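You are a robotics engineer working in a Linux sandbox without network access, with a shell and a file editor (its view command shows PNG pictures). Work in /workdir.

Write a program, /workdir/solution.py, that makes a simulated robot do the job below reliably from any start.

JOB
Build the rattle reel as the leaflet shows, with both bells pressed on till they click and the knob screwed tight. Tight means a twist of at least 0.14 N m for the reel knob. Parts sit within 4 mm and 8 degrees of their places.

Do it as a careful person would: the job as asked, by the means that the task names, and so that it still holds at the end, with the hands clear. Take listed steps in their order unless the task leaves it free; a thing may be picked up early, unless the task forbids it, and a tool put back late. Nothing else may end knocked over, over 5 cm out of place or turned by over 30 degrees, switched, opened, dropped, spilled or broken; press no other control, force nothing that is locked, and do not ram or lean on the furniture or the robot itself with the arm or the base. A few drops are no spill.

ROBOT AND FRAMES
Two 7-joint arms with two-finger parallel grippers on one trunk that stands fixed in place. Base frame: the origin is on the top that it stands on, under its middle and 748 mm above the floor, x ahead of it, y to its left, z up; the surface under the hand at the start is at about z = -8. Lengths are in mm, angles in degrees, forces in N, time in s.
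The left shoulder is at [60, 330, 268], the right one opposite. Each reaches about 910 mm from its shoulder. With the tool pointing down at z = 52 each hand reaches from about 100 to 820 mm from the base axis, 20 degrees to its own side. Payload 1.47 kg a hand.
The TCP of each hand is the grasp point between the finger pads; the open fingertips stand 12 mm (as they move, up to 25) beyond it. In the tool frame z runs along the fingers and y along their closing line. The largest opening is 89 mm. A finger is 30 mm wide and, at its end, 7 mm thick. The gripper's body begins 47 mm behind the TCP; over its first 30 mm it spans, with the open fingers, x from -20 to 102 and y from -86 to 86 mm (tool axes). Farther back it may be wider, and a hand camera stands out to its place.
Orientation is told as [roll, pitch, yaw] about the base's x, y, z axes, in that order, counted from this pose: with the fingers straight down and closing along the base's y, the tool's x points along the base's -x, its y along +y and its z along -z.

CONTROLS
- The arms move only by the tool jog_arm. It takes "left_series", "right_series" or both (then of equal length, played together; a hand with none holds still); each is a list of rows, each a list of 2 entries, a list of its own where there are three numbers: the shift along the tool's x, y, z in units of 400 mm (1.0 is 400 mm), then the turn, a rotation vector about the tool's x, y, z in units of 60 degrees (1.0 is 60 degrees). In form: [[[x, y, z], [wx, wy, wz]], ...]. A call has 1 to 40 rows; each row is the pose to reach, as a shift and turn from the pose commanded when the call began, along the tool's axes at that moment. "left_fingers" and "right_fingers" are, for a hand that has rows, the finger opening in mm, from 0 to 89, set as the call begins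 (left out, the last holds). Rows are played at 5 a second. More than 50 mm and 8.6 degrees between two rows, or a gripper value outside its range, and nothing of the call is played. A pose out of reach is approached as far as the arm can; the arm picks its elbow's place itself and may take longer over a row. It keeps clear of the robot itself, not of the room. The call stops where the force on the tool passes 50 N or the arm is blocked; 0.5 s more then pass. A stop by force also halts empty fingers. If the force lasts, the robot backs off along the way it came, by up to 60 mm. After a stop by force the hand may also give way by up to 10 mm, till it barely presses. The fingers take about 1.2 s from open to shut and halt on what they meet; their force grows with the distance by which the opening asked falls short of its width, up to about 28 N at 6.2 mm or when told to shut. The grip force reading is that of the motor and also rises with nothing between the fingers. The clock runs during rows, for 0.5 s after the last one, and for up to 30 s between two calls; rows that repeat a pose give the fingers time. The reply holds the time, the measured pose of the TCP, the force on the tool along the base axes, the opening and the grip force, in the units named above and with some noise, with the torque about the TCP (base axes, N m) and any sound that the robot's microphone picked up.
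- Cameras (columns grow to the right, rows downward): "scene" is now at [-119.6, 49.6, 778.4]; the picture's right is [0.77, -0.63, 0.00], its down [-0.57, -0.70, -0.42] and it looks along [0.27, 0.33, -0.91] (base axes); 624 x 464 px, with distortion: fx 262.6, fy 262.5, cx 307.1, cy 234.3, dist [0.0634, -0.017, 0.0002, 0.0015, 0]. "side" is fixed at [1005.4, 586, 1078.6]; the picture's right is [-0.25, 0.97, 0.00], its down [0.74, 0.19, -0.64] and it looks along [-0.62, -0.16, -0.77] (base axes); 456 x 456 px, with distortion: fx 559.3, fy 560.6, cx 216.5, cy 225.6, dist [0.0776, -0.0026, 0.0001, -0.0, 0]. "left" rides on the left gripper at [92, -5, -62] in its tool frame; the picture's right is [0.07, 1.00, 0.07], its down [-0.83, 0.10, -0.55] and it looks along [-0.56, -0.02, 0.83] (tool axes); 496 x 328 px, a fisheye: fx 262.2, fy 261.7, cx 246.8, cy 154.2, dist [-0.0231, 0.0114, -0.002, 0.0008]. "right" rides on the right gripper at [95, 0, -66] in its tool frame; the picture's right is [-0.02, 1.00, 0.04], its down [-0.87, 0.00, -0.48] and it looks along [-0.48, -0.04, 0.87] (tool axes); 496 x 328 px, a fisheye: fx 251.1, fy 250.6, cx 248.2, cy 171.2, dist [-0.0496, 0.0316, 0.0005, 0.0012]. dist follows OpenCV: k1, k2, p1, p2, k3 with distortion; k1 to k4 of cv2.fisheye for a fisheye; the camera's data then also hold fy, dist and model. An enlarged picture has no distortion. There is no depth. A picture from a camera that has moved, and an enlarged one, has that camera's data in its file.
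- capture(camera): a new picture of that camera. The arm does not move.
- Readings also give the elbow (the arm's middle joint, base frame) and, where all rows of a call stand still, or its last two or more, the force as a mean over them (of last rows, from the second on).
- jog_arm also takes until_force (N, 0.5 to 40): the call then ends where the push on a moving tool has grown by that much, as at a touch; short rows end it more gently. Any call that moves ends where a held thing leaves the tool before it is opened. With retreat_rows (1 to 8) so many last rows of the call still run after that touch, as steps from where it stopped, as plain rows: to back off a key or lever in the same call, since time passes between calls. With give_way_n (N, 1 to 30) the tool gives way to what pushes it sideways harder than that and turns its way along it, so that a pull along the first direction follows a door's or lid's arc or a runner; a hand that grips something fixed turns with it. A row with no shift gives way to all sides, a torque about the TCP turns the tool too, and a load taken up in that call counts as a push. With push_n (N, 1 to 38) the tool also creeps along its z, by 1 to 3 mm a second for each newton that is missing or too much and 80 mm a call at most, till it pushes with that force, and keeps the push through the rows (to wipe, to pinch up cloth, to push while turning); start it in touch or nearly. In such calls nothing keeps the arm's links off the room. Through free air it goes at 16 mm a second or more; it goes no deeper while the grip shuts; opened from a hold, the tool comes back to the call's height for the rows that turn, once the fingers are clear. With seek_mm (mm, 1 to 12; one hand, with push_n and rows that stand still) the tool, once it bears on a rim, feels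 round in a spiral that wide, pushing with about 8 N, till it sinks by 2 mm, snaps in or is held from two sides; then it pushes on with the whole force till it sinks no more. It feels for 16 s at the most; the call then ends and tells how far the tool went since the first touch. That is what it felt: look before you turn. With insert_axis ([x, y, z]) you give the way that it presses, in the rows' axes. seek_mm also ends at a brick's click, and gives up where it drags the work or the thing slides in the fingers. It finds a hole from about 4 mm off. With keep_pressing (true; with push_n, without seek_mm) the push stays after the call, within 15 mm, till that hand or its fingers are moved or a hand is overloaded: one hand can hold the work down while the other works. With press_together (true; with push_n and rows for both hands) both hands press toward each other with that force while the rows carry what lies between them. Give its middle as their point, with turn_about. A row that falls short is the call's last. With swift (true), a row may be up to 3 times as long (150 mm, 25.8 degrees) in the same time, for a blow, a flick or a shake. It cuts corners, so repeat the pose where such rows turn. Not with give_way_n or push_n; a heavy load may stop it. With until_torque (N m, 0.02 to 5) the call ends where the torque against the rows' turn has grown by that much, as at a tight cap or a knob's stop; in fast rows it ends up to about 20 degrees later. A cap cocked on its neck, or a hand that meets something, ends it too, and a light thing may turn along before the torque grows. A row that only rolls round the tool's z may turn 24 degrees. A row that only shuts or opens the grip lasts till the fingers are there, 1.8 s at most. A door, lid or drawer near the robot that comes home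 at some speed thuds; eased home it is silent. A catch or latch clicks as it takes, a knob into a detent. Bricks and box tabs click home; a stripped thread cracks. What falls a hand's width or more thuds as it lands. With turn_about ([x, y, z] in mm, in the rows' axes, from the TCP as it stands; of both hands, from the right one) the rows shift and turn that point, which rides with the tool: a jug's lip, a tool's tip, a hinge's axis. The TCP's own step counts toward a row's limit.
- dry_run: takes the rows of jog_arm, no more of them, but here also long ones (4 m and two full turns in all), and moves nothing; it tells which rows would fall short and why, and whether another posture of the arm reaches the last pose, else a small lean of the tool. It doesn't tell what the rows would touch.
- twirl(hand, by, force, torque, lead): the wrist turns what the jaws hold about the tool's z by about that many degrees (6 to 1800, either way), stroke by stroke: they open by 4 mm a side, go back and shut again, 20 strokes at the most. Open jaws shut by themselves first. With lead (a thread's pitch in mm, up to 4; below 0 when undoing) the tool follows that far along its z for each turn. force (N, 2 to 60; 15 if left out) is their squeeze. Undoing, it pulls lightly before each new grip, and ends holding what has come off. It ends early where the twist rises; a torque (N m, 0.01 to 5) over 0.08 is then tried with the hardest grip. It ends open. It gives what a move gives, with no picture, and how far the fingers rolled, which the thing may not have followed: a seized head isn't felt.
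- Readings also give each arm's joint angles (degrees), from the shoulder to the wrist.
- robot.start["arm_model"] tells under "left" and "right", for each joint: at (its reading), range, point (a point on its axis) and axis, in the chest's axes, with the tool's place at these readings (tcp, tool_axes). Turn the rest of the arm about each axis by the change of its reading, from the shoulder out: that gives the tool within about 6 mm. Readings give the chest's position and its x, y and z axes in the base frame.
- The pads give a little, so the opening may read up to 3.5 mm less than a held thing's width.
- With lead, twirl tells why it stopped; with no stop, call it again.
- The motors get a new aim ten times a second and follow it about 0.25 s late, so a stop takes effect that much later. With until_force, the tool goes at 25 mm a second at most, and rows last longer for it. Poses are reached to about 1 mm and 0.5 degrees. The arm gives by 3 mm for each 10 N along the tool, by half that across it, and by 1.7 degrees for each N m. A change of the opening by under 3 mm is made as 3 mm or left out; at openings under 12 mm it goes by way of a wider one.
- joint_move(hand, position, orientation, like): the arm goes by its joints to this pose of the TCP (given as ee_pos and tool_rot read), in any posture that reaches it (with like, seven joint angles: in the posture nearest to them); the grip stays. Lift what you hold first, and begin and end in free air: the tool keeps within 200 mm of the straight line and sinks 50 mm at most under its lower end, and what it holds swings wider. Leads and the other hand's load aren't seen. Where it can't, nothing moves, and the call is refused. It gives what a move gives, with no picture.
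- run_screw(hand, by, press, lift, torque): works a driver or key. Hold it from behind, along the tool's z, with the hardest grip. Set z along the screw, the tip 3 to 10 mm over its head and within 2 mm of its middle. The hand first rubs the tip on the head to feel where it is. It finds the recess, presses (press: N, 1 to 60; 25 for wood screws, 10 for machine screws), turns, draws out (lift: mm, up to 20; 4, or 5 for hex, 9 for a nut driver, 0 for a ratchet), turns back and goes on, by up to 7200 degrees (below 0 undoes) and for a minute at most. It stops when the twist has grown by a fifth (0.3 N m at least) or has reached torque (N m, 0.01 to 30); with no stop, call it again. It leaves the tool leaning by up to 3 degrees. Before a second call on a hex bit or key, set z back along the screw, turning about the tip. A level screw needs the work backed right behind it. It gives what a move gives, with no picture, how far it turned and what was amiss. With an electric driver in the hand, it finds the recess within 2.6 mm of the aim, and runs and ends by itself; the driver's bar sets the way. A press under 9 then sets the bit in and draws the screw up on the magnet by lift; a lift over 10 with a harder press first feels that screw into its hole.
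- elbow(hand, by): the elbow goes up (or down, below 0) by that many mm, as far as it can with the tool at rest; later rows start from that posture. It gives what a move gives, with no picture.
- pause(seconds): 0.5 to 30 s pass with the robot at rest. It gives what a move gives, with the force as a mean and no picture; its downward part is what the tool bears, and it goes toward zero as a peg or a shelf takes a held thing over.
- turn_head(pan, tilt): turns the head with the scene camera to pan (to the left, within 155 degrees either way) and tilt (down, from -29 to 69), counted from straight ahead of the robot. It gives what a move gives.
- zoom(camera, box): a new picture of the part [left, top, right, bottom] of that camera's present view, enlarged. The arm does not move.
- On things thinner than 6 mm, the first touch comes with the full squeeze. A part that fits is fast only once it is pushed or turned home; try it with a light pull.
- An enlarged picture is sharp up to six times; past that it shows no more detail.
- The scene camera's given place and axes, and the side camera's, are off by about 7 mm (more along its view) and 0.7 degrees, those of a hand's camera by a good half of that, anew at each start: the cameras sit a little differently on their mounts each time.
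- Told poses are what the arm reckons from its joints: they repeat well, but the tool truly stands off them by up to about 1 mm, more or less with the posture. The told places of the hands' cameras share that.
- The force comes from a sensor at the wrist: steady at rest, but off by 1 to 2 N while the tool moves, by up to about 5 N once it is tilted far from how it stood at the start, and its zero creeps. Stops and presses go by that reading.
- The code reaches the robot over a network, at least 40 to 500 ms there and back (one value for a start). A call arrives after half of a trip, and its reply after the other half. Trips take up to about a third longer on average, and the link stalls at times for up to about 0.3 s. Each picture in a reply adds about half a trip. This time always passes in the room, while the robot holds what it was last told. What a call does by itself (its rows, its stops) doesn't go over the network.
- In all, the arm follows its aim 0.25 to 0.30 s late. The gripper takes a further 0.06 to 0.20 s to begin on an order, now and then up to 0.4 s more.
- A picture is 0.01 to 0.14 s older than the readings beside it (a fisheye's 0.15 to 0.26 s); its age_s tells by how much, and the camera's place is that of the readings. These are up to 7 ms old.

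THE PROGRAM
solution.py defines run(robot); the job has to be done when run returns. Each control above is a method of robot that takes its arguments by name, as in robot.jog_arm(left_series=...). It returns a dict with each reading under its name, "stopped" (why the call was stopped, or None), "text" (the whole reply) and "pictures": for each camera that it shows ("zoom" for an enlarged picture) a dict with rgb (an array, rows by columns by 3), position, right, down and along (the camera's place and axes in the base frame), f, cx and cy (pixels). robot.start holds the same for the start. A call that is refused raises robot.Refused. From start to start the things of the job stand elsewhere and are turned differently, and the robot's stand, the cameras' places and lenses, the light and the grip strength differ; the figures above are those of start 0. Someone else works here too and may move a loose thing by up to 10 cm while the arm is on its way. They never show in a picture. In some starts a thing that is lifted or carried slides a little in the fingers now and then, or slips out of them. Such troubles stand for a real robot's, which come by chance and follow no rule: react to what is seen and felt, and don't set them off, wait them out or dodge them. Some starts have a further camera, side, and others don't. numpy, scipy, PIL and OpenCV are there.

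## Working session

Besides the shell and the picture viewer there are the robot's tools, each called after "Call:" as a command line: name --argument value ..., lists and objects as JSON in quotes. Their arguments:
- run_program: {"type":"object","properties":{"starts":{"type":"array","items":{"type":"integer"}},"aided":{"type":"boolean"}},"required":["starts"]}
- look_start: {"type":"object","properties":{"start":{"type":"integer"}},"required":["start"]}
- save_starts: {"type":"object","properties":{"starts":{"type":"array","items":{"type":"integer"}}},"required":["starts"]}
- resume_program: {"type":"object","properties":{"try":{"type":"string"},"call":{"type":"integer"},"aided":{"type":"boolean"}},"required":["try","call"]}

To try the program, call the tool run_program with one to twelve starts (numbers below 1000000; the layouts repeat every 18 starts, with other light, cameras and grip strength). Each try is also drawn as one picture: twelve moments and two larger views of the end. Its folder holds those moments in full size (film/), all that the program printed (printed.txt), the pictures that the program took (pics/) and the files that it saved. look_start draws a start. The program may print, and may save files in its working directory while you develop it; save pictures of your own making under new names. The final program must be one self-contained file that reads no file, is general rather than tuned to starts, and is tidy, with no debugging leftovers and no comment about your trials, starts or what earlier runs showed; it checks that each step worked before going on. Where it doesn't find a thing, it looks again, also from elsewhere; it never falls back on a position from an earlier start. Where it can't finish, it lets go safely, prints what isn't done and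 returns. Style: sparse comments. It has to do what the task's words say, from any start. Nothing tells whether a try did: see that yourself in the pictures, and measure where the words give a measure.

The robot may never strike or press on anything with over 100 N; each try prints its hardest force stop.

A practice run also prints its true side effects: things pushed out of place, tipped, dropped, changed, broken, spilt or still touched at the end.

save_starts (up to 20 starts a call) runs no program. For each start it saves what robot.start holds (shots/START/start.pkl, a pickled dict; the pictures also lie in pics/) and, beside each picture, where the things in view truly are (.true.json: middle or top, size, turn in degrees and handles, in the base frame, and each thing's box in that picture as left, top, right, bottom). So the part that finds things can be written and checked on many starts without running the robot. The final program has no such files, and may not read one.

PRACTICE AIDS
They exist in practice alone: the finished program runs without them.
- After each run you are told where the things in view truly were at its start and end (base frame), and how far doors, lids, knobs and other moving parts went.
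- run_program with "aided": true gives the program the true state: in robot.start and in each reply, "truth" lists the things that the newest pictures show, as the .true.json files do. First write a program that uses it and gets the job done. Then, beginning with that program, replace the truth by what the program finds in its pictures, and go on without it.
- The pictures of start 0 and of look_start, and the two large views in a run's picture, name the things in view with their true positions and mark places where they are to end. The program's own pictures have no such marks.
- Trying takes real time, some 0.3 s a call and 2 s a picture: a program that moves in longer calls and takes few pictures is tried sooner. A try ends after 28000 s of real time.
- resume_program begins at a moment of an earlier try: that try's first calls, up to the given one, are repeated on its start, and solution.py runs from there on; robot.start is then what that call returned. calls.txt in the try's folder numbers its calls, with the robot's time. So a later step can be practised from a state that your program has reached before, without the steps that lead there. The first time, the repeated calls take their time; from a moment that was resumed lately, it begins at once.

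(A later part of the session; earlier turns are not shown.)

```bash
cd /workdir && cat src/40_finding.py src/80_job.py src/90_run.py
```

```text
# ---------------------------------------------------------------- finding things on the table

MAP_CORNER, MAP_SIZE = np.array([-100, 900]), (900, 1800)
FLAT = [3, 3, 0, 0, 0, 8]


def round_kernel(radius):
    return cv2.getStructuringElement(cv2.MORPH_ELLIPSE, (2 * radius + 1,) * 2)


def peaks(image, apart, least, most):
    rows, columns = np.nonzero((image > least) & (image == cv2.dilate(image, np.ones((apart, apart)))))
    return np.c_[columns, rows][np.argsort(-image[rows, columns])[:most]]


def looks_like(shape, view, pose, size, glint=0.3):
    """Whether the colours within the shape's outline, and those round it, suit it."""
    paint, ground = view.patches(view.rgb, shape, pose, size)
    if min(len(paint), len(ground)) < 20:
        return False
    (r, g, b), (wood, *_) = np.median(paint, 0) + 8, np.median(ground, 0) + 8
    if shape in (SPACER, KNOB):
        return r < 0.65 * wood and 0.85 * g < r < 1.7 * g and b > 0.5 * r
    if shape is RUNG:
        return r < 0.7 * wood and g > 0.8 * r and g * g > 1.15 * r * b
    if shape is BELL:
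        return r > g > 1.8 * b and np.ptp(np.percentile(np.log(paint[:, 1] + 20), [8, 92])) > glint
    if shape is PEGGED:
        return r > 1.35 * g
    return shape is PLATE or 0.9 * g < r < 1.65 * g and g > 1.25 * b


def paleness(rgb):
    rgb = cv2.medianBlur(np.uint8(rgb), 5) + np.float32(10)
    return rgb[..., 2] / rgb[..., :2].max(2)


def leaflet_points(across, up):
    """Points of a leaflet's face, given from the middle of its foot; it leans back by 30 degrees."""
    across, up = (a.ravel() for a in np.meshgrid(across, up))
    return np.c_[across, 0.5 * up, 0.866 * up]


def find_leaflets(view, table):
    """The poses of the standing leaflets: printed, colourless faces with table in front of them."""
    pale, blue = paleness(view.rgb), cv2.medianBlur(view.rgb[..., 2], 5) + 10
    wood = view.project(grid(150, 20) + 300 * X)
    paper = np.minimum((pale - np.median(sample(pale, wood)) - 0.1) / 0.1, (pale - 0.55) / 0.1)
    paper = np.minimum(paper, (blue / np.percentile(blue, 88) - 0.5) / 0.1).clip(-1, 1) * view.open
    face = leaflet_points(np.linspace(-195, 195, 9), np.linspace(12, 280, 6))
    rim = np.vstack([leaflet_points(np.linspace(-195, 195, 12), [-16]), leaflet_points([-228, 228], np.linspace(12, 280, 6))])
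    points = np.vstack([face, rim])
    weights = np.r_[np.where(face[:, 2] < 20, 2.0, 1.0), [-1.5] * len(rim)]
    weights /= abs(weights).sum()
    shifts = np.mgrid[0:1000:25, -1000:1001:25, 0:1].reshape(3, -1).T + table * Z
    leaflets = []
    for _ in range(2):
        best = (0, Pose())
        coarse = (5, [leaflets[0].yaw] if leaflets else range(-200, 21, 8), shifts)
        for sigma, yaws, moves in [coarse] + [(1 + k, np.arange(-5, 6) * k, grid(30 * k, 5 * k)) for k in (1.2, 0.4)]:
            soft, begin, tries = blur(paper, sigma), best[1], []
            for yaw in yaws:
                pose = begin @ Pose(R=turn(Z * yaw))
                score = sample(soft, view.project(pose(points) + moves[:, None])) @ weights
                tries.append((score.max(), pose + moves[score.argmax()]))
            best = max(tries, key=lambda t: t[0])
        if best[0] > 0.2:
            leaflets.append(best[1])
            view.paint(paper, best[1](leaflet_points([-260, 260], [-40, 350])), -1)
    return leaflets


class Overhead(View):
    """Pictures from one place, redrawn as if taken straight down, at a pixel to each mm of the table."""

    def __init__(self, views, table):
        eye = views[0].camera.p
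        self.table, camera = table, Pose(eye, np.diag([1, -1, -1]))
        lens = dict(f=eye[2] - table, cx=eye[0] - MAP_CORNER[0], cy=MAP_CORNER[1] - eye[1])
        rays = camera.R @ np.array([[1, 0, -lens['cx']], [0, 1, -lens['cy']], [0, 0, lens['f']]])
        rgb, shown = np.zeros(MAP_SIZE[::-1] + (3,), np.float32), np.zeros(MAP_SIZE[::-1], np.float32)
        columns, rows = np.meshgrid(*map(np.arange, MAP_SIZE), sparse=True)
        for v in views:
            H = np.array([[v.f, 0, v.centre[0]], [0, v.f, v.centre[1]], [0, 0, 1]]) @ v.camera.R.T @ rays
            frame = blur(np.pad(np.ones_like(v.open[8:-8, 8:-8]), 8), 3)
            part, share, free = (cv2.warpPerspective(a, H, MAP_SIZE, flags=cv2.INTER_LINEAR | cv2.WARP_INVERSE_MAP)
                                 for a in (v.rgb, frame, v.open))
            share *= H[2, 0] * columns + H[2, 1] * rows + H[2, 2] > 0
            rgb += share[..., None] * (part - rgb)
            shown += share * (free - shown)
        super().__init__(dict(lens, rgb=rgb), camera)
        self.open *= shown > 0.8
        tone = np.log(cv2.medianBlur(np.uint8(rgb), 5) + np.float32(25))
        self.busy = cv2.morphologyEx(tone, cv2.MORPH_GRADIENT, round_kernel(2)).max(2)

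    def spot(self, uv, height=0.0):
        """The place on the table under what shows at this pixel from this height."""
        ray = self.camera.R @ np.r_[uv - self.centre, self.f]
        return self.camera.p + ray * (1 - height / self.f) - height * Z

    def rings(self, radius, height, most):
        radius *= self.f / (self.f - height)
        x, y = np.meshgrid(*[np.arange(-int(radius) - 6, int(radius) + 7)] * 2)
        band = np.exp(-((np.hypot(x, y) - radius) / (1 + 0.03 * radius)) ** 2 + 2j * np.arctan2(y, x))
        band /= abs(band).sum()
        score = sum(cv2.filter2D(self.grain(2)[..., i], -1, k) for i, k in enumerate((band.real, band.imag)))
        return peaks(score, 41, 0.25, most)

    def specks(self):
        """Small dark or glinting things with calm table round them."""
        tone = np.log(cv2.pyrDown(self.rgb[..., :2]) + 25)
        free = cv2.pyrDown(self.open)
        dark = cv2.morphologyEx(tone, cv2.MORPH_BLACKHAT, round_kernel(12)).max(2) * free
        ring = np.float32(round_kernel(22) - np.pad(round_kernel(15), 7))
        unrest, seen = (cv2.filter2D(a, -1, ring) for a in (cv2.pyrDown(np.float32(self.busy > 0.15)) * free, free))
        score = blur(dark, 3) * (free > 0.99) * (blur(cv2.pyrDown(self.busy), 5) > 0.1)
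        return [2 * uv for uv in peaks(score, 17, 0.18, 300) if unrest[uv[1], uv[0]] < 0.3 * seen[uv[1], uv[0]]]

    def merit(self, fit):
        """A bell mirrors the table, so less of its outline shows; it is told by its glints on a calm ground."""
        doubt = 0.1 * (1 - self.shows(fit.pose(fit.shape.hull() * fit.size)))
        if fit.shape is not BELL:
            return fit.score - doubt - 0.11 * (fit.pose.tilt > 45)
        within, around = (np.r_[busy, 0.1] for busy in self.patches(self.busy, BELL, fit.pose, fit.size))
        return 0.42 + 0.3 * fit.score - doubt + 0.12 * np.log((np.median(within) + 0.01) / (np.percentile(around, 88) + 0.01))

    def identify(self, kinds, uv, size, growth):
        """The best fit among these (shape, tilt) for the thing at this pixel, if there is any."""
        fits = []
        for shape, tilt in kinds:
            spot = self.spot(uv, 10 if tilt or shape in DISCS else shape.middle[2])
            sizes = size + growth * np.array([-1, 0, 1]) if growth and shape.period else [size]
            tries = [(*self.search(shape, shape.rests(tilt, spot, s), s, 4.5 if shape.period else 4 + shape.height / 4)[0], s)
                     for s in sizes]
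            score, pose, grown = max(tries, key=lambda t: t[0])
            if score > (0.12 if shape in DISCS else 0.2) and looks_like(shape, self, pose, grown):
                fits.append(Fit(shape, self, pose, grown, FLAT, growth=growth / 2))
                if shape in DISCS and fits[-1].score < 0.52 and not growth:
                    fits.append(self.aslant(shape, spot, size, 12))
        return max(fits, key=self.merit, default=None)

    def parts(self, kinds, size, growth):
        """All things of these kinds. Each is covered once it is found."""
        found, small = [], (SPACER, KNOB, RUNG, BELL)

        def nearest(point):
            return min((norm((point - p.pose(p.shape.middle))[:2]) for p in found), default=np.inf)

        for shapes, clues in (([PLATE], lambda: self.rings(20 * size, 17, 6)), (DISCS, lambda: self.rings(53.5 * size, 10, 6)),
                              (small, self.specks), (small, lambda: [uv for uv in self.specks() if nearest(self.spot(uv)) < 70])):
            wanted = [kind for kind in kinds if kind[0] in shapes]
            for uv in clues() if wanted else ():
                fit = self.open[uv[1], uv[0]] and self.identify(wanted, uv, size, growth)
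                if fit and self.merit(fit) > 0.52 and nearest(fit.pose(fit.shape.middle)) > 18:
                    found.append(Part(fit.shape, fit.pose, min(self.merit(fit), 0.9)))
                    self.cover(fit.pose(np.vstack([fit.shape.hull(4), Z * (fit.shape.height + 8)]) * fit.size))
        return found

    def clutter(self):
        """Sharp edges of things that haven't the colour of wood."""
        pale = paleness(self.rgb)
        calm = (self.busy < 0.1) & (self.open > 0)
        wood = np.percentile(pale[calm], 35) if calm.any() else 0.4
        return (self.busy > 0.4) & (pale > max(wood + 0.15, 0.55))


# ---------------------------------------------------------------- planning a move

FINGER_HALF, GAPE = 15.3, 9

# Holds on an upright part: the tool's lean, the height on the part's axis of the fingertips' edge, and the
# axis's place along that edge. A leaning tool lets the axle pass the palm.
HOLDS = {SPACER: [(38, 3.6, -12), (0, 2, 0)], PEGGED: [(38, 16, -11), (0, 15, 0)], BELL: [(0, 9, 0)],
         RUNG: [(0, 28, 0)], COVER: [(0, 12, 0)], KNOB: [(0, 7, 0)], PLATE: [(0, 96, 0), (20, 102, -4)]}

# The height at which a part first meets what it goes onto, and how far back and up the hand stays to see that.
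ENTRY = {SPACER: 126.3, PEGGED: 126.3, BELL: 48, RUNG: 52, COVER: 126.3, KNOB: 126.3}
STAND_OFF = {PLATE: (30, 0), SPACER: (50, 25), PEGGED: (110, 30), BELL: (0, 15), RUNG: (0, 15), COVER: (70, 90), KNOB: (10, 40)}


class Plan:
    """Which hand takes which part, and how. With `places` the part is to be laid at one of them, else fitted."""

    def __init__(self, cost=np.inf, hand=None, part=None, hold=None, posture=None):
        self.cost, self.hand, self.part, self.hold, self.posture, self.places = cost, hand, part, hold, posture, None


def cheapest(plans):
    return min(plans, key=lambda plan: plan.cost, default=Plan())


class Planner:
    def __init__(self, sight):
        self.sight, self.room = sight, sight.room

    def tip(self, shape):
        return finger_tip(WIDTH[shape] * self.room.size)

    def raised(self, tool, shape, floor):
        """The tool, lifted if need be so that the fingertips clear the floor or the disc."""
        floor += 0.7 + 10 * (shape in DISCS)
        return tool + Z * max(0, floor - min(tool([x, 0, self.tip(shape)])[2] for x in (-FINGER_HALF, FINGER_HALF)))

    def fit_holds(self, shape):
        """Tool poses in the frame of an upright part."""
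        return [Pose(Z * height * self.room.size - R @ [across, 0, self.tip(shape)], R)
                for lean, height, across in HOLDS[shape] for R in (leaning(yaw, lean) for yaw in range(0, 360, 15))]

    def stand_holds(self, part):
        """Holds that lean one way, so that the part turns toward upright as they come to lean the other way."""
        holds, tilt = [], part.pose.tilt
        point = part.pose(Z * self.room.size * (WAIST[part.shape] + (2 if next_tilt(part) else -3)))
        height = point[2] - self.room.foot(part) - 1
        leans = (tilt - next_tilt(part)) * np.array([0.6, 0.53, 0.68, -0.32, -0.38, -0.45])
        for lean, yaw in itertools.product(leans, range(0, 360, 30) if tilt > 170 else [heading(part.pose.axis)]):
            cos, sin, _ = compass(abs(lean))
            across = min(4, height / sin - FINGER_HALF)
            depth = min(6, (height - (FINGER_HALF + across) * sin) / cos)
            R = leaning(yaw + 180 * (lean > 0), lean)
            holds.append(part.pose.inv @ Pose(point - R @ [np.sign(lean) * across, 0, self.tip(part.shape) - depth], R))
        return holds

    def shunt_holds(self, part, leans, offsets, skews=()):
        """Holds that will do for shifting the part as it lies: off the fingers' middle, and a bell also a little askew."""
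        point, floor = part.pose(Z * self.room.size * WAIST[part.shape]), self.room.foot(part)
        step = {0: 20, 180: 20, 90: 90, 94: 90}.get(resting_tilt(part), 180)
        yaws = heading(part.pose.axis) + np.r_[0:360:step, skews * (part.shape is BELL)]
        return [part.pose.inv @ self.raised(Pose(point - R @ [across, 0, self.tip(part.shape) - 8], R), part.shape, floor)
                for R in (leaning(yaw, lean) for lean in leans for yaw in yaws) for across in offsets]

    def seats(self, shape):
        """The free places for a part of this shape, each in every way round that fits."""
        size, sight = self.room.size, self.sight
        base = sight.plate.pose
        if shape in (BELL, RUNG, COVER):
            base = sight.fitted(PEGGED)[0].pose @ Pose(-Z * SEAT[PEGGED] * size)
        places = [base @ Pose(np.array([x, y, SEAT[shape]]) * size) for x, y in {BELL: STUDS, RUNG: PEGS}.get(shape, [(0, 0)])]
        if shape is COVER:
            places = [sight.plate.pose @ Pose(Z * SEAT[COVER] * size)]
        return [Pose(place.p, turn(Z * (base.yaw + yaw))) for place in places for yaw in range(0, 360, shape.period or 15)
                if all(norm(place.p - part.pose.p) > 10 for part in sight.fitted(shape))]

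    def bare_spots(self, part, count):
        """Roomy places near the part and the middle, between things that are known to stand on the table."""
        room, sight = self.room, self.sight
        bare = cv2.distanceTransform(np.uint8(sight.cells < 0.25), cv2.DIST_L2, 3).clip(0, 99) * CELL
        spots = np.insert(sight.places, 2, room.table + 5, -1)[::3, ::3].reshape(-1, 3)
        gap = np.min([bare[::3, ::3].ravel(), *room.distances(spots, [part])], 0) - max(part.shape.radius, 30)
        worth = np.minimum(gap, 70) - norm(spots - part.pose.p) / 12 - norm(spots - [330, 0, 0]) / 6
        corners = room.feet + sight.stands + [leaflet([x, 0, 0]) for leaflet in room.leaflets[:1] for x in (-150, 150)]
        worth[(gap < 10) | (Delaunay(np.array(corners)[:, :2]).find_simplex(spots[:, :2]) < 0)], chosen = -np.inf, []
        while len(chosen) < count and worth.max() > -np.inf:
            chosen.append(room.spot(spots[worth.argmax()]))
            worth[norm(spots - chosen[-1]) < 90] = -np.inf
        return [room.spot(room.middle(part))] + chosen

    def pick_track(self, part, hold):
        tool = part.pose @ hold
        return [tool + 75 * Z, tool + 35 * Z, tool]

    def lay_track(self, shape, place, hold):
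        from_above = Pose(R=turn(Z * -heading(hold.axis) * (abs(place.axis[2]) < 0.9)))
        tool = self.raised(place @ from_above @ hold, shape, self.room.table)
        return [tool + 75 * Z, tool + 35 * Z, tool]

    def fit_track(self, shape, seat, hold):
< truncated lines 267-381 >
...      raise Trouble(f'the {part.shape.name} lies otherwise than it seemed')
        self.clear[hand] = high.p[2]
        if not hand.lower(tool):
            raise Trouble(f'the hand stopped short of the {part.shape.name}')
        hand.fingers(0)
        hand.load, hand.grip, hand.shown = part, hand.pose.inv @ part.pose, None
        hand.grip += -Y * hand.grip(Z * WAIST[part.shape])[1]
        hand.check_load()
        hand.shunned.pop()
        self.sight.watch_load(hand)
        self.rise(hand)

    def carry(self, hand, places, track, extra=0):
        """Takes the load toward the handiest place; returns which."""
        (cost,), (q,) = self.planner.rate_places(hand, hand.load, places, [hand.grip.inv], track)
        best = hand.visit(cost + hand.effort(q) + np.minimum(extra, 50), q)
        if best is None:
            raise NoWay(f'the {hand.load.shape.name} cannot be brought there')
        self.clear[hand] = hand.pose.p[2]
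        return best

    def release(self, hand, part, place):
        hand.load, part.pose, part.astray, self.room.clutter_height = None, place, False, CLUTTER_HEIGHT
        hand.fingers(self.room.width(part.shape, hand.grip.inv) + GAPE - 1)

    def lay(self, hand, places):
        part = hand.load
        place = list(places)[self.carry(hand, list(places), self.planner.lay_track, list(places.values()))]
        self.sight.watch_load(hand)
        tool = self.planner.lay_track(part.shape, place, hand.grip.inv)[-1]
        if hand.lower(tool + 6 * Z, 3):
            hand.line(tool + -1.5 * Z, 1.5, until_force=4)
        self.release(hand, part, place)
        self.rise(hand)

    def fit(self, hand):
        part, shape, sight, planner = hand.load, hand.load.shape, self.sight, self.planner
        self.carry(hand, planner.seats(shape), planner.fit_track)
        clicks = self.rig.clicks
        for _ in range(3):
            if shape is KNOB:
                self.unwind(hand)
            sight.watch_load(hand)
            sight.watch_reel(hand)
            held = hand.pose @ hand.grip
            seat = min(planner.seats(shape), key=lambda s: norm((s.p - held.p)[:2]) + abs(wrap(s.yaw - held.yaw)))
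            entry = seat + Z * (ENTRY[shape] - SEAT[shape]) * self.room.size
            look, over, tool = planner.fit_track(shape, seat, hand.grip.inv)
            hand.line(over)
            with contextlib.suppress(Slipped):
                hand.lower(entry @ hand.grip.inv + 3 * Z, 0.35)
                if not (self.start_thread(hand) if shape is KNOB else self.slide(hand, tool)):
                    self.withdraw(hand, over, look)
                    continue
            self.release(hand, part, entry if shape is KNOB else seat)
            part.fitted, part.merit = True, 0.9
            part.fast |= shape is BELL and self.rig.clicks > clicks or shape is COVER and abs(self.askew()) < 3
            self.withdraw(hand, over, look)
            hand.shunned.clear()
            return sight.check_seat(part, hand)
        raise Trouble(f'the {shape.name} does not go on')

    def withdraw(self, hand, over, look):
        hand.shift(Z * (over.p[2] - hand.aim.p[2]), 14)
        hand.line(Pose(look.p, hand.aim.R) if norm(rotvec(look.R @ hand.aim.R.T)) > 100 else look)

    def slide(self, hand, tool):
        """Lowers the load to its seat, feeling for the hole where it catches; tells whether it got there."""
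        def left():
            return hand.pose.p[2] - tool.p[2]

        for depth, step, short in ((8, 2, -1), (200, 6, 14), (16, 2, -1)):
            by = min(depth, left() - short)
            if by > 1.5 and left() > 2.5 and not hand.shift(-Z * by, step, until_force=6) and left() > 3:
                stuck = left()
                hand.jog([hand.aim] * 2, push_n=8, seek_mm=3, insert_axis=(-Z @ hand.aim.R).tolist())
                if left() > stuck - 2:
                    break
        return left() < 3.5

    def reach_over(self, part, opening):
        """Brings an empty hand over a fitted part; returns the hand and its track."""
        planner, sight = self.planner, self.sight
        seat = Pose(part.pose.p, turn(Z * part.pose.yaw))
        tracks = [planner.fit_track(part.shape, seat, hold) for hold in planner.fit_holds(part.shape)]
        hand, which = self.rig.send(lambda h: h.appraise(tracks, opening, [part]))
        if not hand.calibrated:
            sight.calibrate(hand, sight.level(sight.plate.pose))
            return self.reach_over(part, opening)
        self.clear[hand] = hand.pose.p[2]
        sight.watch_reel(hand)
        look, over, tool = (pose + (part.pose.p - seat.p) for pose in tracks[which])
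        hand.line(over, fingers=opening)
        return hand, look, over, tool

    def make_room(self, shape):
        """Where the seats are hard to get at, lifts the plate a little by its axle and sets it down aside."""
        sight, now = self.sight, self.planner.awkwardness([shape])
        if now < (np.inf if self.made_room else EASY / 2):
            return False
        shift = self.planner.better_stand(self.missing() if sight.fitted(PEGGED) else [shape], now)
        if shift is None:
            return False
        self.made_room = True
        hand, look, over, tool = self.reach_over(sight.plate, WIDTH[PLATE] + 2 * GAPE)
        if hand.lower(tool):
            hand.fingers(0)
            for by in (5 * Z, shift, -5 * Z):
                hand.shift(by, 4)
            sight.move_plate(sight.plate.pose + shift)
            hand.fingers(WIDTH[PLATE] + 2 * GAPE)
        self.withdraw(hand, over, look + shift)
        sight.watch_reel(hand)
        return True

    def fasten(self, part):
        """Presses a bell home, turns the cover square, or screws the knob tight."""
        hand, look, over, tool = self.reach_over(part, 0 if part.shape is BELL else WIDTH[part.shape] + GAPE)
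        part.fast = {BELL: self.press, COVER: self.true_up, KNOB: self.screw}[part.shape](hand, part, tool)
        part.merit = 0.9
        self.withdraw(hand, over, look)
        self.sight.check_seat(part, hand)
        if not part.fast:
            raise Trouble(f'the {part.shape.name} is not home yet')

    def press(self, hand, bell, tool):
        """Presses with the shut fingertips; tells whether it clicked, or has stayed mute under three full presses."""
        top, clicks = Pose(bell.pose(Z * (BELL.height * self.room.size + finger_tip(0))), tool.R), self.rig.clicks
        if hand.lower(top + 8 * Z):
            hand.shift(-11 * Z, 2, until_force=4)
        for _ in range(45):
            if self.rig.clicks > clicks or hand.push > 42 or norm(hand.pose.p - top.p + 2 * Z) > 7:
                break
            straight = norm(hand.force[:2]) < 2 + hand.push / 15  # a sideways load jams the bell on its stud
            hand.shift(hand.bear(46 if straight else hand.push, hand.pose.p + hand.force / 4))
        bell.mute = 0 if self.rig.clicks > clicks else bell.mute + (hand.push > 38)
        hand.relax()
        return self.rig.clicks > clicks or bell.mute == 3

    def askew(self):
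        return wrap(self.sight.fitted(PEGGED)[0].pose.yaw - self.sight.plate.pose.yaw, 180)

    def true_up(self, hand, cover, tool):
        """Turns the reel by its cover so that it stands on the plate as in the leaflet."""
        if not hand.lower(tool):
            return False
        hand.fingers(0)
        arrived = hand.line(hand.aim.turned(turn(-Z * self.askew()), cover.pose.p))
        for part in self.sight.fitted(PEGGED, BELL, RUNG, COVER):
            part.pose = part.pose.turned(turn(Z * (hand.pose.yaw - tool.yaw)), cover.pose.p)
        hand.fingers(WIDTH[COVER] + GAPE)
        return arrived

    def roll(self, hand, degrees, step, shift=0, **options):
        """Turns the tool clockwise about the knob's axis, following its thread."""
        axis, rows = (hand.aim @ hand.grip).p, int(abs(degrees) / step) + 1
        sink = Z * PITCH * max(0, degrees) / 360
        return hand.jog([hand.aim.turned(turn(-Z * degrees * k / rows), axis) + (shift * min(1, k / min(rows, 3)) - sink * k / rows)
                         for k in [*range(1, rows + 1), rows]], **options)

    def unwind(self, hand):
        self.roll(hand, -hand.roll_room(-1), 20)

    def follow(self, hand, push):
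        """The shift that gives way sideways while it bears on the knob, so that the plate stays put."""
        return hand.bear(push, hand.pose.p + hand.force / 8)

    def stroke(self, hand, push):
        """Turns the knob as far as the wrist goes; tells whether it ran free."""
        for _ in range(2):
            hand.shift(self.follow(hand, push))
        room = hand.roll_room(1)
        return all(self.roll(hand, room / 4, 9, self.follow(hand, push), until_torque=0.12) for _ in range(4))

    def start_thread(self, hand):
        """Sets the knob on the axle and turns it; a light pull tells whether the thread has caught."""
        if hand.shift(-9 * Z, 1.5, until_force=4) and hand.push < 2:
            return False
        if not self.stroke(hand, 5):
            self.unwind(hand)
            return False
        for _ in range(4):
            hand.shift(self.follow(hand, -3))
            if hand.push < -1.5:
                return True
        return False

    def screw(self, hand, knob, tool):
        """Turns the knob stroke by stroke; tells whether it came tight."""
        hand.grip = tool.inv @ knob.pose
        seat = Pose(self.sight.plate.pose(Z * SEAT[KNOB] * self.room.size))
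        tool += Z * (seat.p[2] - knob.pose.p[2])
        for _ in range(14 if hand.lower(tool) else 0):
            self.unwind(hand)
            hand.shift(Z * (tool.p[2] - hand.pose.p[2]))
            hand.tare()
            hand.fingers(0)
            gripped = abs(hand.opening + 0.8 - WIDTH[KNOB] * self.room.size) < 3
            tight = gripped and not self.stroke(hand, 8) and self.tighten(hand)
            hand.relax()
            hand.fingers(WIDTH[KNOB] + GAPE)
            knob.pose = seat + Z * (not tight) * max(0, knob.pose.p[2] - seat.p[2] - 0.8 * PITCH)
            if tight or not gripped:
                return tight
        return False

    def tighten(self, hand):
        for _ in range(3):
            hand.shift(self.follow(hand, 9))
        for _ in range(14):
            self.roll(hand, 3, 2, self.follow(hand, 9))
            if hand.twist > TIGHT:
                return True
        return False

    def choose(self, shape):
        """The next move for a part of this shape, or None if it had to look first."""
        sight, planner = self.sight, self.planner
        parts = sight.need(shape)
        upright = [p for p in parts if p.pose.tilt < 45]
        for part in upright:
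            if part.merit == 1 and any(norm(seat.p - part.pose.p) < 4 for seat in planner.seats(shape)):
                part.fitted = True
                return None
        plan = cheapest(planner.plan_fit(p) for p in upright if p.merit == 1 or p.merit > 0.62 and shape is not BELL)
        if plan.cost > EASY:
            for part in parts:
                if part.merit < 1:
                    return sight.confirm(part)
            stands = [planner.plan_move(p, planner.stand_holds(p), next_tilt(p)) for p in parts if p not in upright]
            plan = cheapest([plan] + stands)
        for bar, *ways in ((2 if plan.places else 1, (0, 28, -25), [0]), (4, (0, 25, -22, 48, -42), (-9, 9), (16, -16, 164, 196))):
            if plan.cost > bar * EASY:
                shunts = [planner.plan_move(p, planner.shunt_holds(p, *ways), resting_tilt(p)) for p in parts]
                plan = cheapest([plan] + shunts)
        if plan.cost > 4 * EASY and self.room.clutter_height > RIM_HEIGHT:
            self.room.clutter_height = RIM_HEIGHT
            return None
        if plan.cost == np.inf:
            parts[0].astray = True
            raise Stuck(f'no hand gets at the {shape.name}')
        return plan

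    def advance(self, shape):
        """One look or one move toward fitting the next part of this shape."""
        sight = self.sight
        if not sight.fitted(PLATE) or sight.plate.merit < 1:
            sight.secure_plate()
        elif astray := [part for part in self.room.parts if part.astray]:
            sight.seek(astray[0])
        elif sight.unexplored(sight.plate.pose.p, 200):
            sight.scout(sight.plate.pose.p)
        elif unchecked := [part for part in sight.fitted() if part.merit < 1]:
            sight.check_seat(unchecked[0])
        elif slack := [part for part in sight.fitted() if not part.fast]:
            self.fasten(slack[0])
        elif not self.make_room(shape) and (plan := self.choose(shape)):
            if sight.unexplored(plan.part.pose.p, 180 if plan.places else 110):
                sight.scout(plan.part.pose.p)
            elif not plan.hand.calibrated:
                sight.calibrate(plan.hand, sight.level(sight.plate.pose))
            else:
                self.pick(plan)
                self.lay(plan.hand, plan.places) if plan.places else self.fit(plan.hand)

    def free_hands(self):
        """Gets both hands clear of things and puts down what they hold."""
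        for hand in self.rig.hands:
            if hand.shut and not hand.load:
                hand.fingers(min(89, hand.opening + 10))
            self.rise(hand)
            if part := hand.load:
                spots = self.planner.bare_spots(part, 4)
                with contextlib.suppress(NoWay):
                    self.lay(hand, {place: i for i, spot in enumerate(spots) for place in every_way(Pose(spot))} | {part.pose: 9})
            if part := hand.load:
                self.clear[hand] = hand.aim.p[2]
                hand.shift(Z * (self.room.table - hand.aim.p[2]), 8, until_force=4)
                self.release(hand, part, hand.pose @ hand.grip)
                self.rise(hand)

    def missing(self):
        return [shape for shape in SEAT if sum(p.fast and p.merit == 1 for p in self.sight.fitted(shape)) < KIT[shape]]

    def build(self):
        setbacks = 0
        for step in range(120):
            if not self.missing() or setbacks > 24:
                break
            try:
                self.free_hands()
                self.advance(self.missing()[0]) if step else self.sight.survey()
            except (Trouble, LookupError, ValueError) as trouble:
                print(f'Setback: {trouble}')
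                setbacks += 4 if isinstance(trouble, Stuck) else 1

    def finish(self):
        with contextlib.suppress(Trouble):
            self.free_hands()
        for hand in self.rig.hands:
            with contextlib.suppress(Trouble):
                hand.park()
        undone = [shape.name for shape in self.missing()] + ['the click of a bell' for p in self.sight.fitted() if p.mute]
        print('Not done: ' + ', '.join(undone) if undone else 'The reel is built: both bells clicked and the knob is tight.')


def run(robot):
    job = Job(robot)
    try:
        job.build()
    finally:
        job.finish()
```

```bash
cd /workdir && cat src/45_room.py src/60_hand.py; cat runs/039_start248/printed.txt; ls runs/039_start248
```

```text
# ---------------------------------------------------------------- what stands about

# How high other things on the table are taken to be: as a rule, and where the hand has to come down beside them by feel.
CLUTTER_HEIGHT, RIM_HEIGHT = 70, 30


class Part:
    def __init__(self, shape, pose, merit=1.0):
        self.shape, self.pose, self.merit = shape, pose, merit
        self.fitted, self.astray, self.fast, self.mute = False, False, shape not in (BELL, COVER, KNOB), 0


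class Room:
    """The table's height and the kit's size are first guesses until the plate has been measured."""

    def __init__(self, pan):
        self.table, self.size, self.pan = -5.0, 0.98, pan
        self.parts, self.leaflets, self.feet = [], [], []
        self.clutter, self.clutter_height = None, CLUTTER_HEIGHT

    def width(self, shape, hold):
        return (WIDTH[shape] if abs(hold.R[2, 1]) < 0.7 else shape.height) * self.size

    def spot(self, point):
        return np.r_[point[:2], self.table]

    def floors(self, point, spare=0):
        """The heights of the table and of what stands on it under the point."""
        heights = [self.table]
        for part in self.parts:
            x, y, _ = abs(part.pose.inv(point)) / self.size
            beyond = max(x - PLATE.board[0], y - PLATE.board[1]) if part.shape is PLATE else np.hypot(x, y) - PEGGED.radius
            if part.fitted and part.shape in DECK and beyond < spare:
                heights.append(part.pose.p[2] + DECK[part.shape] * self.size)
        return [z for i, z in enumerate(heights) if all(abs(z - other) > 3 for other in heights[:i])]

    def foot(self, part):
        return part.pose(part.shape.hull() * self.size)[:, 2].min()

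    def middle(self, part):
        return part.pose(part.shape.middle * self.size)

    def mast_distance(self, P):
        P = P @ turn(Z * self.pan)
        foot = box_distance(np.stack([norm(P[..., :2]), P[..., 2]], -1), (0, 0), (56, 75))
        bracket = box_distance(P, (-19, 0, 90), (93, 27, 18))
        return np.minimum(np.minimum(foot, bracket), line_distance(P, 100 * Z, 760 * Z - 130 * X) - 28)

    def distances(self, P, skip=()):
        """From the points to each thing on the table in turn."""
        yield self.mast_distance(P)
        yield np.min([box_distance(P, foot, half) for foot in self.feet for half in ((76, 70, 16), (73, 64, 95))], 0)
        for leaflet in self.leaflets:
            Q = leaflet.inv(P)
            yield np.maximum(box_distance(Q, (0, 102, 0), (222, 104, 280)), Q @ [0, -0.87, 0.5] - 6)
        for part in self.parts:
            if part not in skip:
                gap = norm(P - part.pose.p) - np.hypot(part.shape.radius, part.shape.height)
                near = gap < 60
                gap[near] = part.shape.distance(part.pose.inv(P[near]) / self.size) * self.size
                yield gap
        if self.clutter:
            gap = P[..., 2] - self.table - self.clutter_height
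            near = gap < 60
            gap[near] = np.maximum(gap[near], self.clutter.query(P[near][:, :2])[0] - 3)
            yield gap


# ---------------------------------------------------------------- moving a hand

# Departures from the plain posture: the elbow swung aside.
ELBOWS = np.array([[0, 0, 0, 0, 0, 0, 0], [40, 0, -45, 0, 0, 0, 0], [-40, 0, 45, 0, 0, 0, 0]])
PARKED = np.array([-140.0, 12, 55, 55, -8, 130, 0])
PACE = np.array([1, 1, 1, 1, 1.5, 1.5, 3])


class Trouble(Exception):
    """A step didn't work out."""


class NoWay(Trouble):
    """The arm can't get there."""


class Stuck(Trouble):
    """All known ways have been tried."""


class Slipped(Trouble):
    """The fingers don't hold the part."""


def camera_pose(picture):
    return Pose(picture['position'], turn(rotvec(np.array([picture[k] for k in ('right', 'down', 'along')]).T)))


class Rig:
    """The robot and its newest readings."""

    def __init__(self, robot):
        self.robot, self.state, self.clicks = robot, dict(robot.start), 0
        self.room = Room(self.state['head pan, tilt'][0])
        self.hands = left, right = Hand(self, 'left'), Hand(self, 'right')
        left.other, right.other = right, left
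        self.room.feet = [hand.arm.shoulder * [1, 1, 0] for hand in self.hands]

    def call(self, name, **arguments):
        try:
            reply = getattr(self.robot, name)(**arguments)
        except self.robot.Refused as refusal:
            raise Trouble(f'{name} was refused: {refusal}') from refusal
        self.state.update(reply)
        self.clicks += any(sound in str(reply.get('heard')) for sound in ('snap', 'click'))
        return reply

    def send(self, options):
        """Takes the handier arm to the best of its options (costs and postures); returns the hand and which it was."""
        offers = [(cost + hand.effort(q), q, hand) for hand in self.hands for cost, q in [options(hand)]]
        for cost, q, hand in sorted(offers, key=lambda offer: offer[0].min()):
            if (which := hand.visit(cost, q)) is not None:
                return hand, which
        raise NoWay('neither hand gets there')

    def mask(self, view, spare):
        """Covers the arms and the mast in a picture."""
        pole = np.linspace(100 * Z, 480 * Z - 75 * X, 20)
        mast = np.vstack([[0, 0, 25, 56], np.linspace([-95, 0, 90, 32], [58, 0, 90, 32], 8), np.c_[pole, [24] * 20]])
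        balls = [(mast[:, :3] @ turn(Z * self.room.pan).T, mast[:, 3])]
        for hand in self.hands:
            (P,), r = hand.arm.balls(hand.joints[None], hand.balls(hand.opening))
            far = norm(P - view.camera.p) > (200 if norm(hand.pose.p - view.camera.p) < 150 else 0)
            balls.append((P[far], r[far]))
        for foot in self.room.feet:
            view.cover(foot + grid(1, 2) * np.add((74, 60, 0), spare))
        for P, r in balls:
            for p, radius in zip(P, r):
                ray = p - view.camera.p
                rim = compass(np.arange(0, 360, 30)) @ swing(Z, ray).T
                view.cover(p + (1.05 * radius + spare * (0.4 + norm(ray) / 2000)) * rim)


class Hand:
    def __init__(self, rig, side):
        self.rig, self.room, self.side, self.other = rig, rig.room, side, None
        chest = Pose(rig.state['chest position'], np.array(rig.state['chest axes']).T)
        self.arm = Kinematics(rig.state['arm_model'][side], chest)
        self.lens = rig.state['pictures'][side]
        self.camera = self.pose.inv @ camera_pose(self.lens)
        self.mount, self.calibrated = Pose(), False
        self.aim, self.shut = self.pose, False
        self.load, self.grip, self.shown = None, None, None
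        self.shunned, self.reluctance = [], 0
        self.tare()

    def read(self, name):
        return np.array(self.rig.state[f'{self.side}_{name}'], float)

    @property
    def pose(self):
        return Pose(self.read('ee_pos'), Rotation.from_euler('xyz', self.read('tool_rot'), degrees=True).as_matrix() @ DOWN)

    @property
    def joints(self):
        return self.read('joint angles')

    @property
    def opening(self):
        return float(self.read('opening'))

    @property
    def parked(self):
        return abs(self.joints - PARKED)[:6].max() < 15

    @property
    def force(self):
        return self.read('wrist_force') - self.idle[0]

    @property
    def push(self):
        return self.force[2]

    @property
    def twist(self):
        return (self.read('torque') - self.idle[1])[2]

    def tare(self):
        self.idle, self.lag = (self.read('wrist_force'), self.read('torque')), self.aim.p - self.pose.p

    def jog(self, poses, fingers=None, **options):
        """Plays the poses; tells whether it got to the last."""
        rows = [self.aim.inv @ pose for pose in poses]
        options[f'{self.side}_series'] = [[(row.p / 400).tolist(), (rotvec(row.R) / 60).tolist()] for row in rows]
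        if fingers is not None:
            options[f'{self.side}_fingers'], self.shut = float(fingers), fingers == 0
        reply = self.rig.call('jog_arm', **options)
        miss = poses[-1].inv @ self.pose
        arrived = not reply['stopped'] and max(norm(miss.p), norm(rotvec(miss.R))) < 3 + norm(self.read('wrist_force'))
        self.aim = poses[-1] if arrived and 'push_n' not in options else self.pose
        brushed = 'leant on' in reply['text']
        self.shunned += [self.joints] * 2 * brushed
        self.check_load()
        return arrived and not brushed

    def check_load(self):
        if self.load and abs(self.opening + 0.8 - self.room.width(self.load.shape, self.grip.inv)) > 3:
            part, self.load = self.load, None
            part.pose, part.astray = Pose(self.room.spot((self.pose @ self.grip).p)), True
            raise Slipped(f'the {part.shape.name} is not in the fingers')

    def line(self, goal, step=20, **options):
        """Goes straight to the goal, easing in and out; tells whether it got there."""
        shift, spin = goal.p - self.aim.p, rotvec(goal.R @ self.aim.R.T)
        rows = int(min(39, 1 + np.pi / 2 * max(norm(shift) / step, norm(spin) / 8)))
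        shares = (1 - np.cos(np.pi * np.r_[1:rows + 1, rows] / rows)) / 2
        return self.jog([Pose(self.aim.p + a * shift, turn(a * spin) @ self.aim.R) for a in shares], **options)

    def shift(self, by, step=20, **options):
        return self.line(self.aim + by, step, **options)

    def settle(self, goal, within=0.35):
        for _ in range(4):
            miss = goal.p - self.pose.p
            if norm(miss * [1, 1, 0.6]) < within:
                break
            if norm(miss) > 6:
                raise Trouble('the arm fell short')
            self.shift(0.85 * miss)

    def bear(self, force, spot):
        """The shift that brings the tool nearer to pushing down with this force, right over the spot."""
        return 0.8 * (spot - self.pose.p) * [1, 1, 0] - Z * np.clip((force - self.push) / 3, -3, 2)

    def relax(self):
        """Stops pushing, and stays where it is."""
        self.line(Pose(self.pose.p + self.lag, self.aim.R), 3)

    def lower(self, goal, within=0.5):
        """Goes straight down on the goal; tells whether the way was free."""
        self.line(goal + Z * (self.aim.p[2] - goal.p[2]))
        if not self.line(goal + 2 * Z, 7, until_force=5):
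            return False
        self.settle(goal, within)
        self.tare()
        return True

    def roll_room(self, way):
        """How far the wrist can roll clockwise (1) or back (-1)."""
        steps, sign = np.arange(0, 360, 10), way * np.sign(self.arm.axes[6] @ self.arm.tool.axis)
        q = self.joints + np.outer(sign * steps, np.eye(7)[6])
        cost = self.crowding(q, gripper_balls(self.opening), [p for p in self.room.parts if p.fitted], passing=True)
        return steps[max(0, np.argmin(np.isfinite(cost) & (sign * q[:, 6] < self.arm.high[6] - 15)) - 1)]

    def fingers(self, opening):
        self.jog([self.aim], opening)

    def balls(self, opening):
        balls = gripper_balls(opening)
        if self.load:
            hull = self.grip(self.load.shape.hull() * self.room.size)
            balls = np.vstack([balls, np.c_[hull, np.full(len(hull), 2.0)]])
        return balls

    def crowding(self, q, tool_balls, skip=(), passing=False):
        """How near each posture comes to things: 0 is clear of all, inf is touching. In passing it may start too near."""
        P, r = self.arm.balls(q, tool_balls)
        base, wrist = slice(0, 10), np.r_[19:len(ARM_BALLS), len(ARM_BALLS) + np.flatnonzero(tool_balls[:, 3] > 8)]
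        own = (norm(P[:, wrist, None] - P[:, None, base]) - r[wrist, None] - r[base]).min((1, 2))
        P, r = P[:, 5:], r[5:]
        other, other_r = self.other.arm.balls(PARKED[None], np.zeros((0, 4)))
        gap, nearest = cKDTree(other[0]).query(P)
        least, ample = np.where(r > 39, 8, r / 8), np.maximum(8 + r, 35 * passing)
        near = [(1 - (d - r - least) / ample).max(1)
                for d in itertools.chain([gap - other_r[nearest] - 10], self.room.distances(P, (*skip, self.load)))]
        above = (P[..., 2] - r - least * (r > 5)).min(1) - self.room.table
        near = np.maximum(np.array(near + [1 - (own - 10) / 40, 1 - 2 * above]), 0)
        return np.where((near > np.maximum(1, passing * near[:, :1] + 0.01)).any(0), np.inf, (near ** 2).sum(0))

    def strain(self, q):
        stops = np.maximum(0, 1 - self.arm.margin(q) / [25, 15, 25, 15, 25, 15, 35]) ** 2
        straight = np.maximum(0, 1 - abs(q[:, [3, 5]] - [22, 0]) / [20, 25]) ** 2
        return 4 * stops.sum(1) + 4 * straight.sum(1) + 0.3 * ((q[:, [2, 4]] / 60) ** 2).sum(1)

    def appraise(self, tracks, opening, skip=()):
        """For each track (a few tool poses in a row) its cost, and the best posture to begin it in."""
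        seeds = np.array([self.arm.facing(heading(t[0](-200 * Z) - self.arm.shoulder)) for t in tracks])
        q, first = (seeds[:, None] + ELBOWS).reshape(-1, 7), None
        cost = np.zeros(len(q))
        for stage in zip(*tracks):
            live = np.flatnonzero(cost < np.inf)
            if len(live):
                new, reached = self.arm.solve([stage[i // len(ELBOWS)] for i in live], q[live])
                reached &= first is None or abs(new - q[live]).max(1) < 60
                q[live], cost[live[~reached]] = new, np.inf
                live = live[reached]
            if len(live):
                here = self.strain(q[live]) + 3 * self.crowding(q[live], gripper_balls(opening), skip)
                cost[live] += here / len(tracks[0]) ** 0.5
            first = q.copy() if first is None else first
        best = np.arange(len(tracks)) * len(ELBOWS) + cost.reshape(len(tracks), -1).argmin(1)
        return cost[best], first[best]

    def effort(self, q, start=None):
        """The small cost of getting to these postures."""
        way = (abs(q - (self.joints if start is None else start)) / PACE).max(-1)
        spite = 4 * sum((abs(q - bad) / PACE).max(-1) < 15 for bad in self.shunned) ** 2
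        return way / 150 + spite + (start is None) * (0.5 * self.parked + (not self.calibrated) * (1 + self.reluctance))

    def leg_cost(self, a, b):
        span = (abs(b - a) / PACE).max()
        near = self.crowding(np.linspace(a, b, int(span / 2) + 3), self.balls(self.opening), passing=True)
        return 1 + span / 50 + 2 * near[1:-1].sum()

    def travel(self, goal):
        """Goes by the joints to a posture, through higher ones where things are in the way."""
        ends = np.array([self.joints, goal])
        if goal is PARKED:
            ends[1, 6] = ends[0, 6]
        else:
            self.other.park()
        if abs(ends[0] - ends[1]).max() < 0.3:
            return
        raised, reached = self.arm.solve([self.arm.pose(q) + h * Z for h in (60, 130, 250) for q in ends], np.tile(ends, (3, 1)))
        plain = np.linspace(*ends, 4) * [1, 0, 0, 0, 0, 0, 1] + self.arm.facing(0, -25, 115)
        stops = np.vstack([ends, raised[reached], plain])
        cost = 1 + (abs(stops[:, None] - stops) / PACE).max(2) / 50
        known, here, balks = set(), 0, 0
        while here != 1:
            total, before = dijkstra(cost, indices=1, return_predecessors=True)
            if total[here] == np.inf or balks > 3:
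                self.shunned.append(goal)
                raise NoWay('no free way for the arm')
            route = [here]
            while route[-1] != 1:
                route.append(before[route[-1]])
            new = {tuple(sorted(leg)) for leg in zip(route, route[1:])} - known
            known |= new
            for i, j in new:
                cost[i, j] = cost[j, i] = self.leg_cost(stops[i], stops[j])
            if not new:
                try:
                    self.joint_move(self.joints, stops[route[1]])
                    here = route[1]
                except Trouble:
                    cost[here, route[1]] = cost[route[1], here] = np.inf
                    balks += 1 + (route[1] == 1)
                    if abs(self.joints - stops[here]).max() > 20:
                        self.joint_move(self.joints, stops[here])
                self.check_load()

    def joint_move(self, start, q):
        tcp = self.arm.balls(np.linspace(start, q, 20), np.zeros((1, 4)))[0][:, -1]
        strays = line_distance(tcp, tcp[0], tcp[-1]).max() > 130 or tcp[:, 2].min() < tcp[[0, -1], 2].min() - 30
        if strays or abs(q - start).max() > 140:
            self.joint_move(start, (start + q) / 2)
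            return self.joint_move((start + q) / 2, q)
        pose = self.arm.pose(q)
        self.rig.call('joint_move', hand=self.side, position=pose.p.tolist(), like=q.tolist(),
                      orientation=Rotation.from_matrix(pose.R @ DOWN).as_euler('xyz', degrees=True).tolist())
        self.aim = self.pose
        if norm(self.pose.p - pose.p) > 8:
            raise Trouble('the arm was stopped on its way')

    def visit(self, cost, q):
        """Goes to the cheapest of the postures that it finds a way to; returns which, if any."""
        for _ in range(5):
            if cost[best := cost.argmin()] < np.inf:
                with contextlib.suppress(NoWay):
                    self.travel(q[best])
                    return best
                cost = np.where((abs(q - q[best]) / PACE).max(1) < 12, np.inf, cost)

    def park(self):
        if not self.parked:
            self.travel(PARKED)

    def look(self, point, radius):
        """An enlarged picture of what lies within `radius` of the point, with the fingers masked."""
        tool, lens = self.pose, self.lens
        ray = (tool @ self.mount @ self.camera).inv(point)
        extent = np.array(lens['rgb'].shape[1::-1])
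        half = np.clip(lens['f'] * np.arctan(radius / norm(ray)), 25, extent[1] / 2)
        centre = [lens['cx'], lens['cy']] + lens['f'] * np.radians(angle(ray, Z)) * unit(ray[:2])
        centre = np.clip(centre, half, extent - half)
        box = [int(a) for a in (*(centre - half), *(centre + half))]
        picture = self.rig.call('zoom', camera=self.side, box=box)['pictures']['zoom']
        view = View(picture, tool @ self.mount @ tool.inv @ camera_pose(picture), tool)
        y, tip, spare = self.opening / 2, finger_tip(self.opening), 1 if self.calibrated else 6
        finger = (-spare, spare), (8 + spare, spare), (14 + spare, -10), (30, -60), (-spare, -60)
        for side in (-1, 1):
            view.cover(tool([(x, side * (y + out), tip + z) for x in (-16 - spare, 16 + spare) for out, z in finger]))
        view.cover(tool(list(itertools.product((-30, 30), (-58, 58), (-45, -58)))))
        return view


Setback: the bell is not where it seemed to be
Setback: the bell is not where it seemed to be
Setback: the bell is not where it seemed to be
Setback: the bell is not where it seemed to be
Setback: no bell is to be seen
Setback: no bell is to be seen
Setback: no bell is to be seen
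Setback: no bell is to be seen
Setback: no bell is to be seen
Setback: no bell is to be seen
Not done: bell, rung, cover disc, knob
calls.txt
film
film.png
pics
printed.txt
solution.py
```

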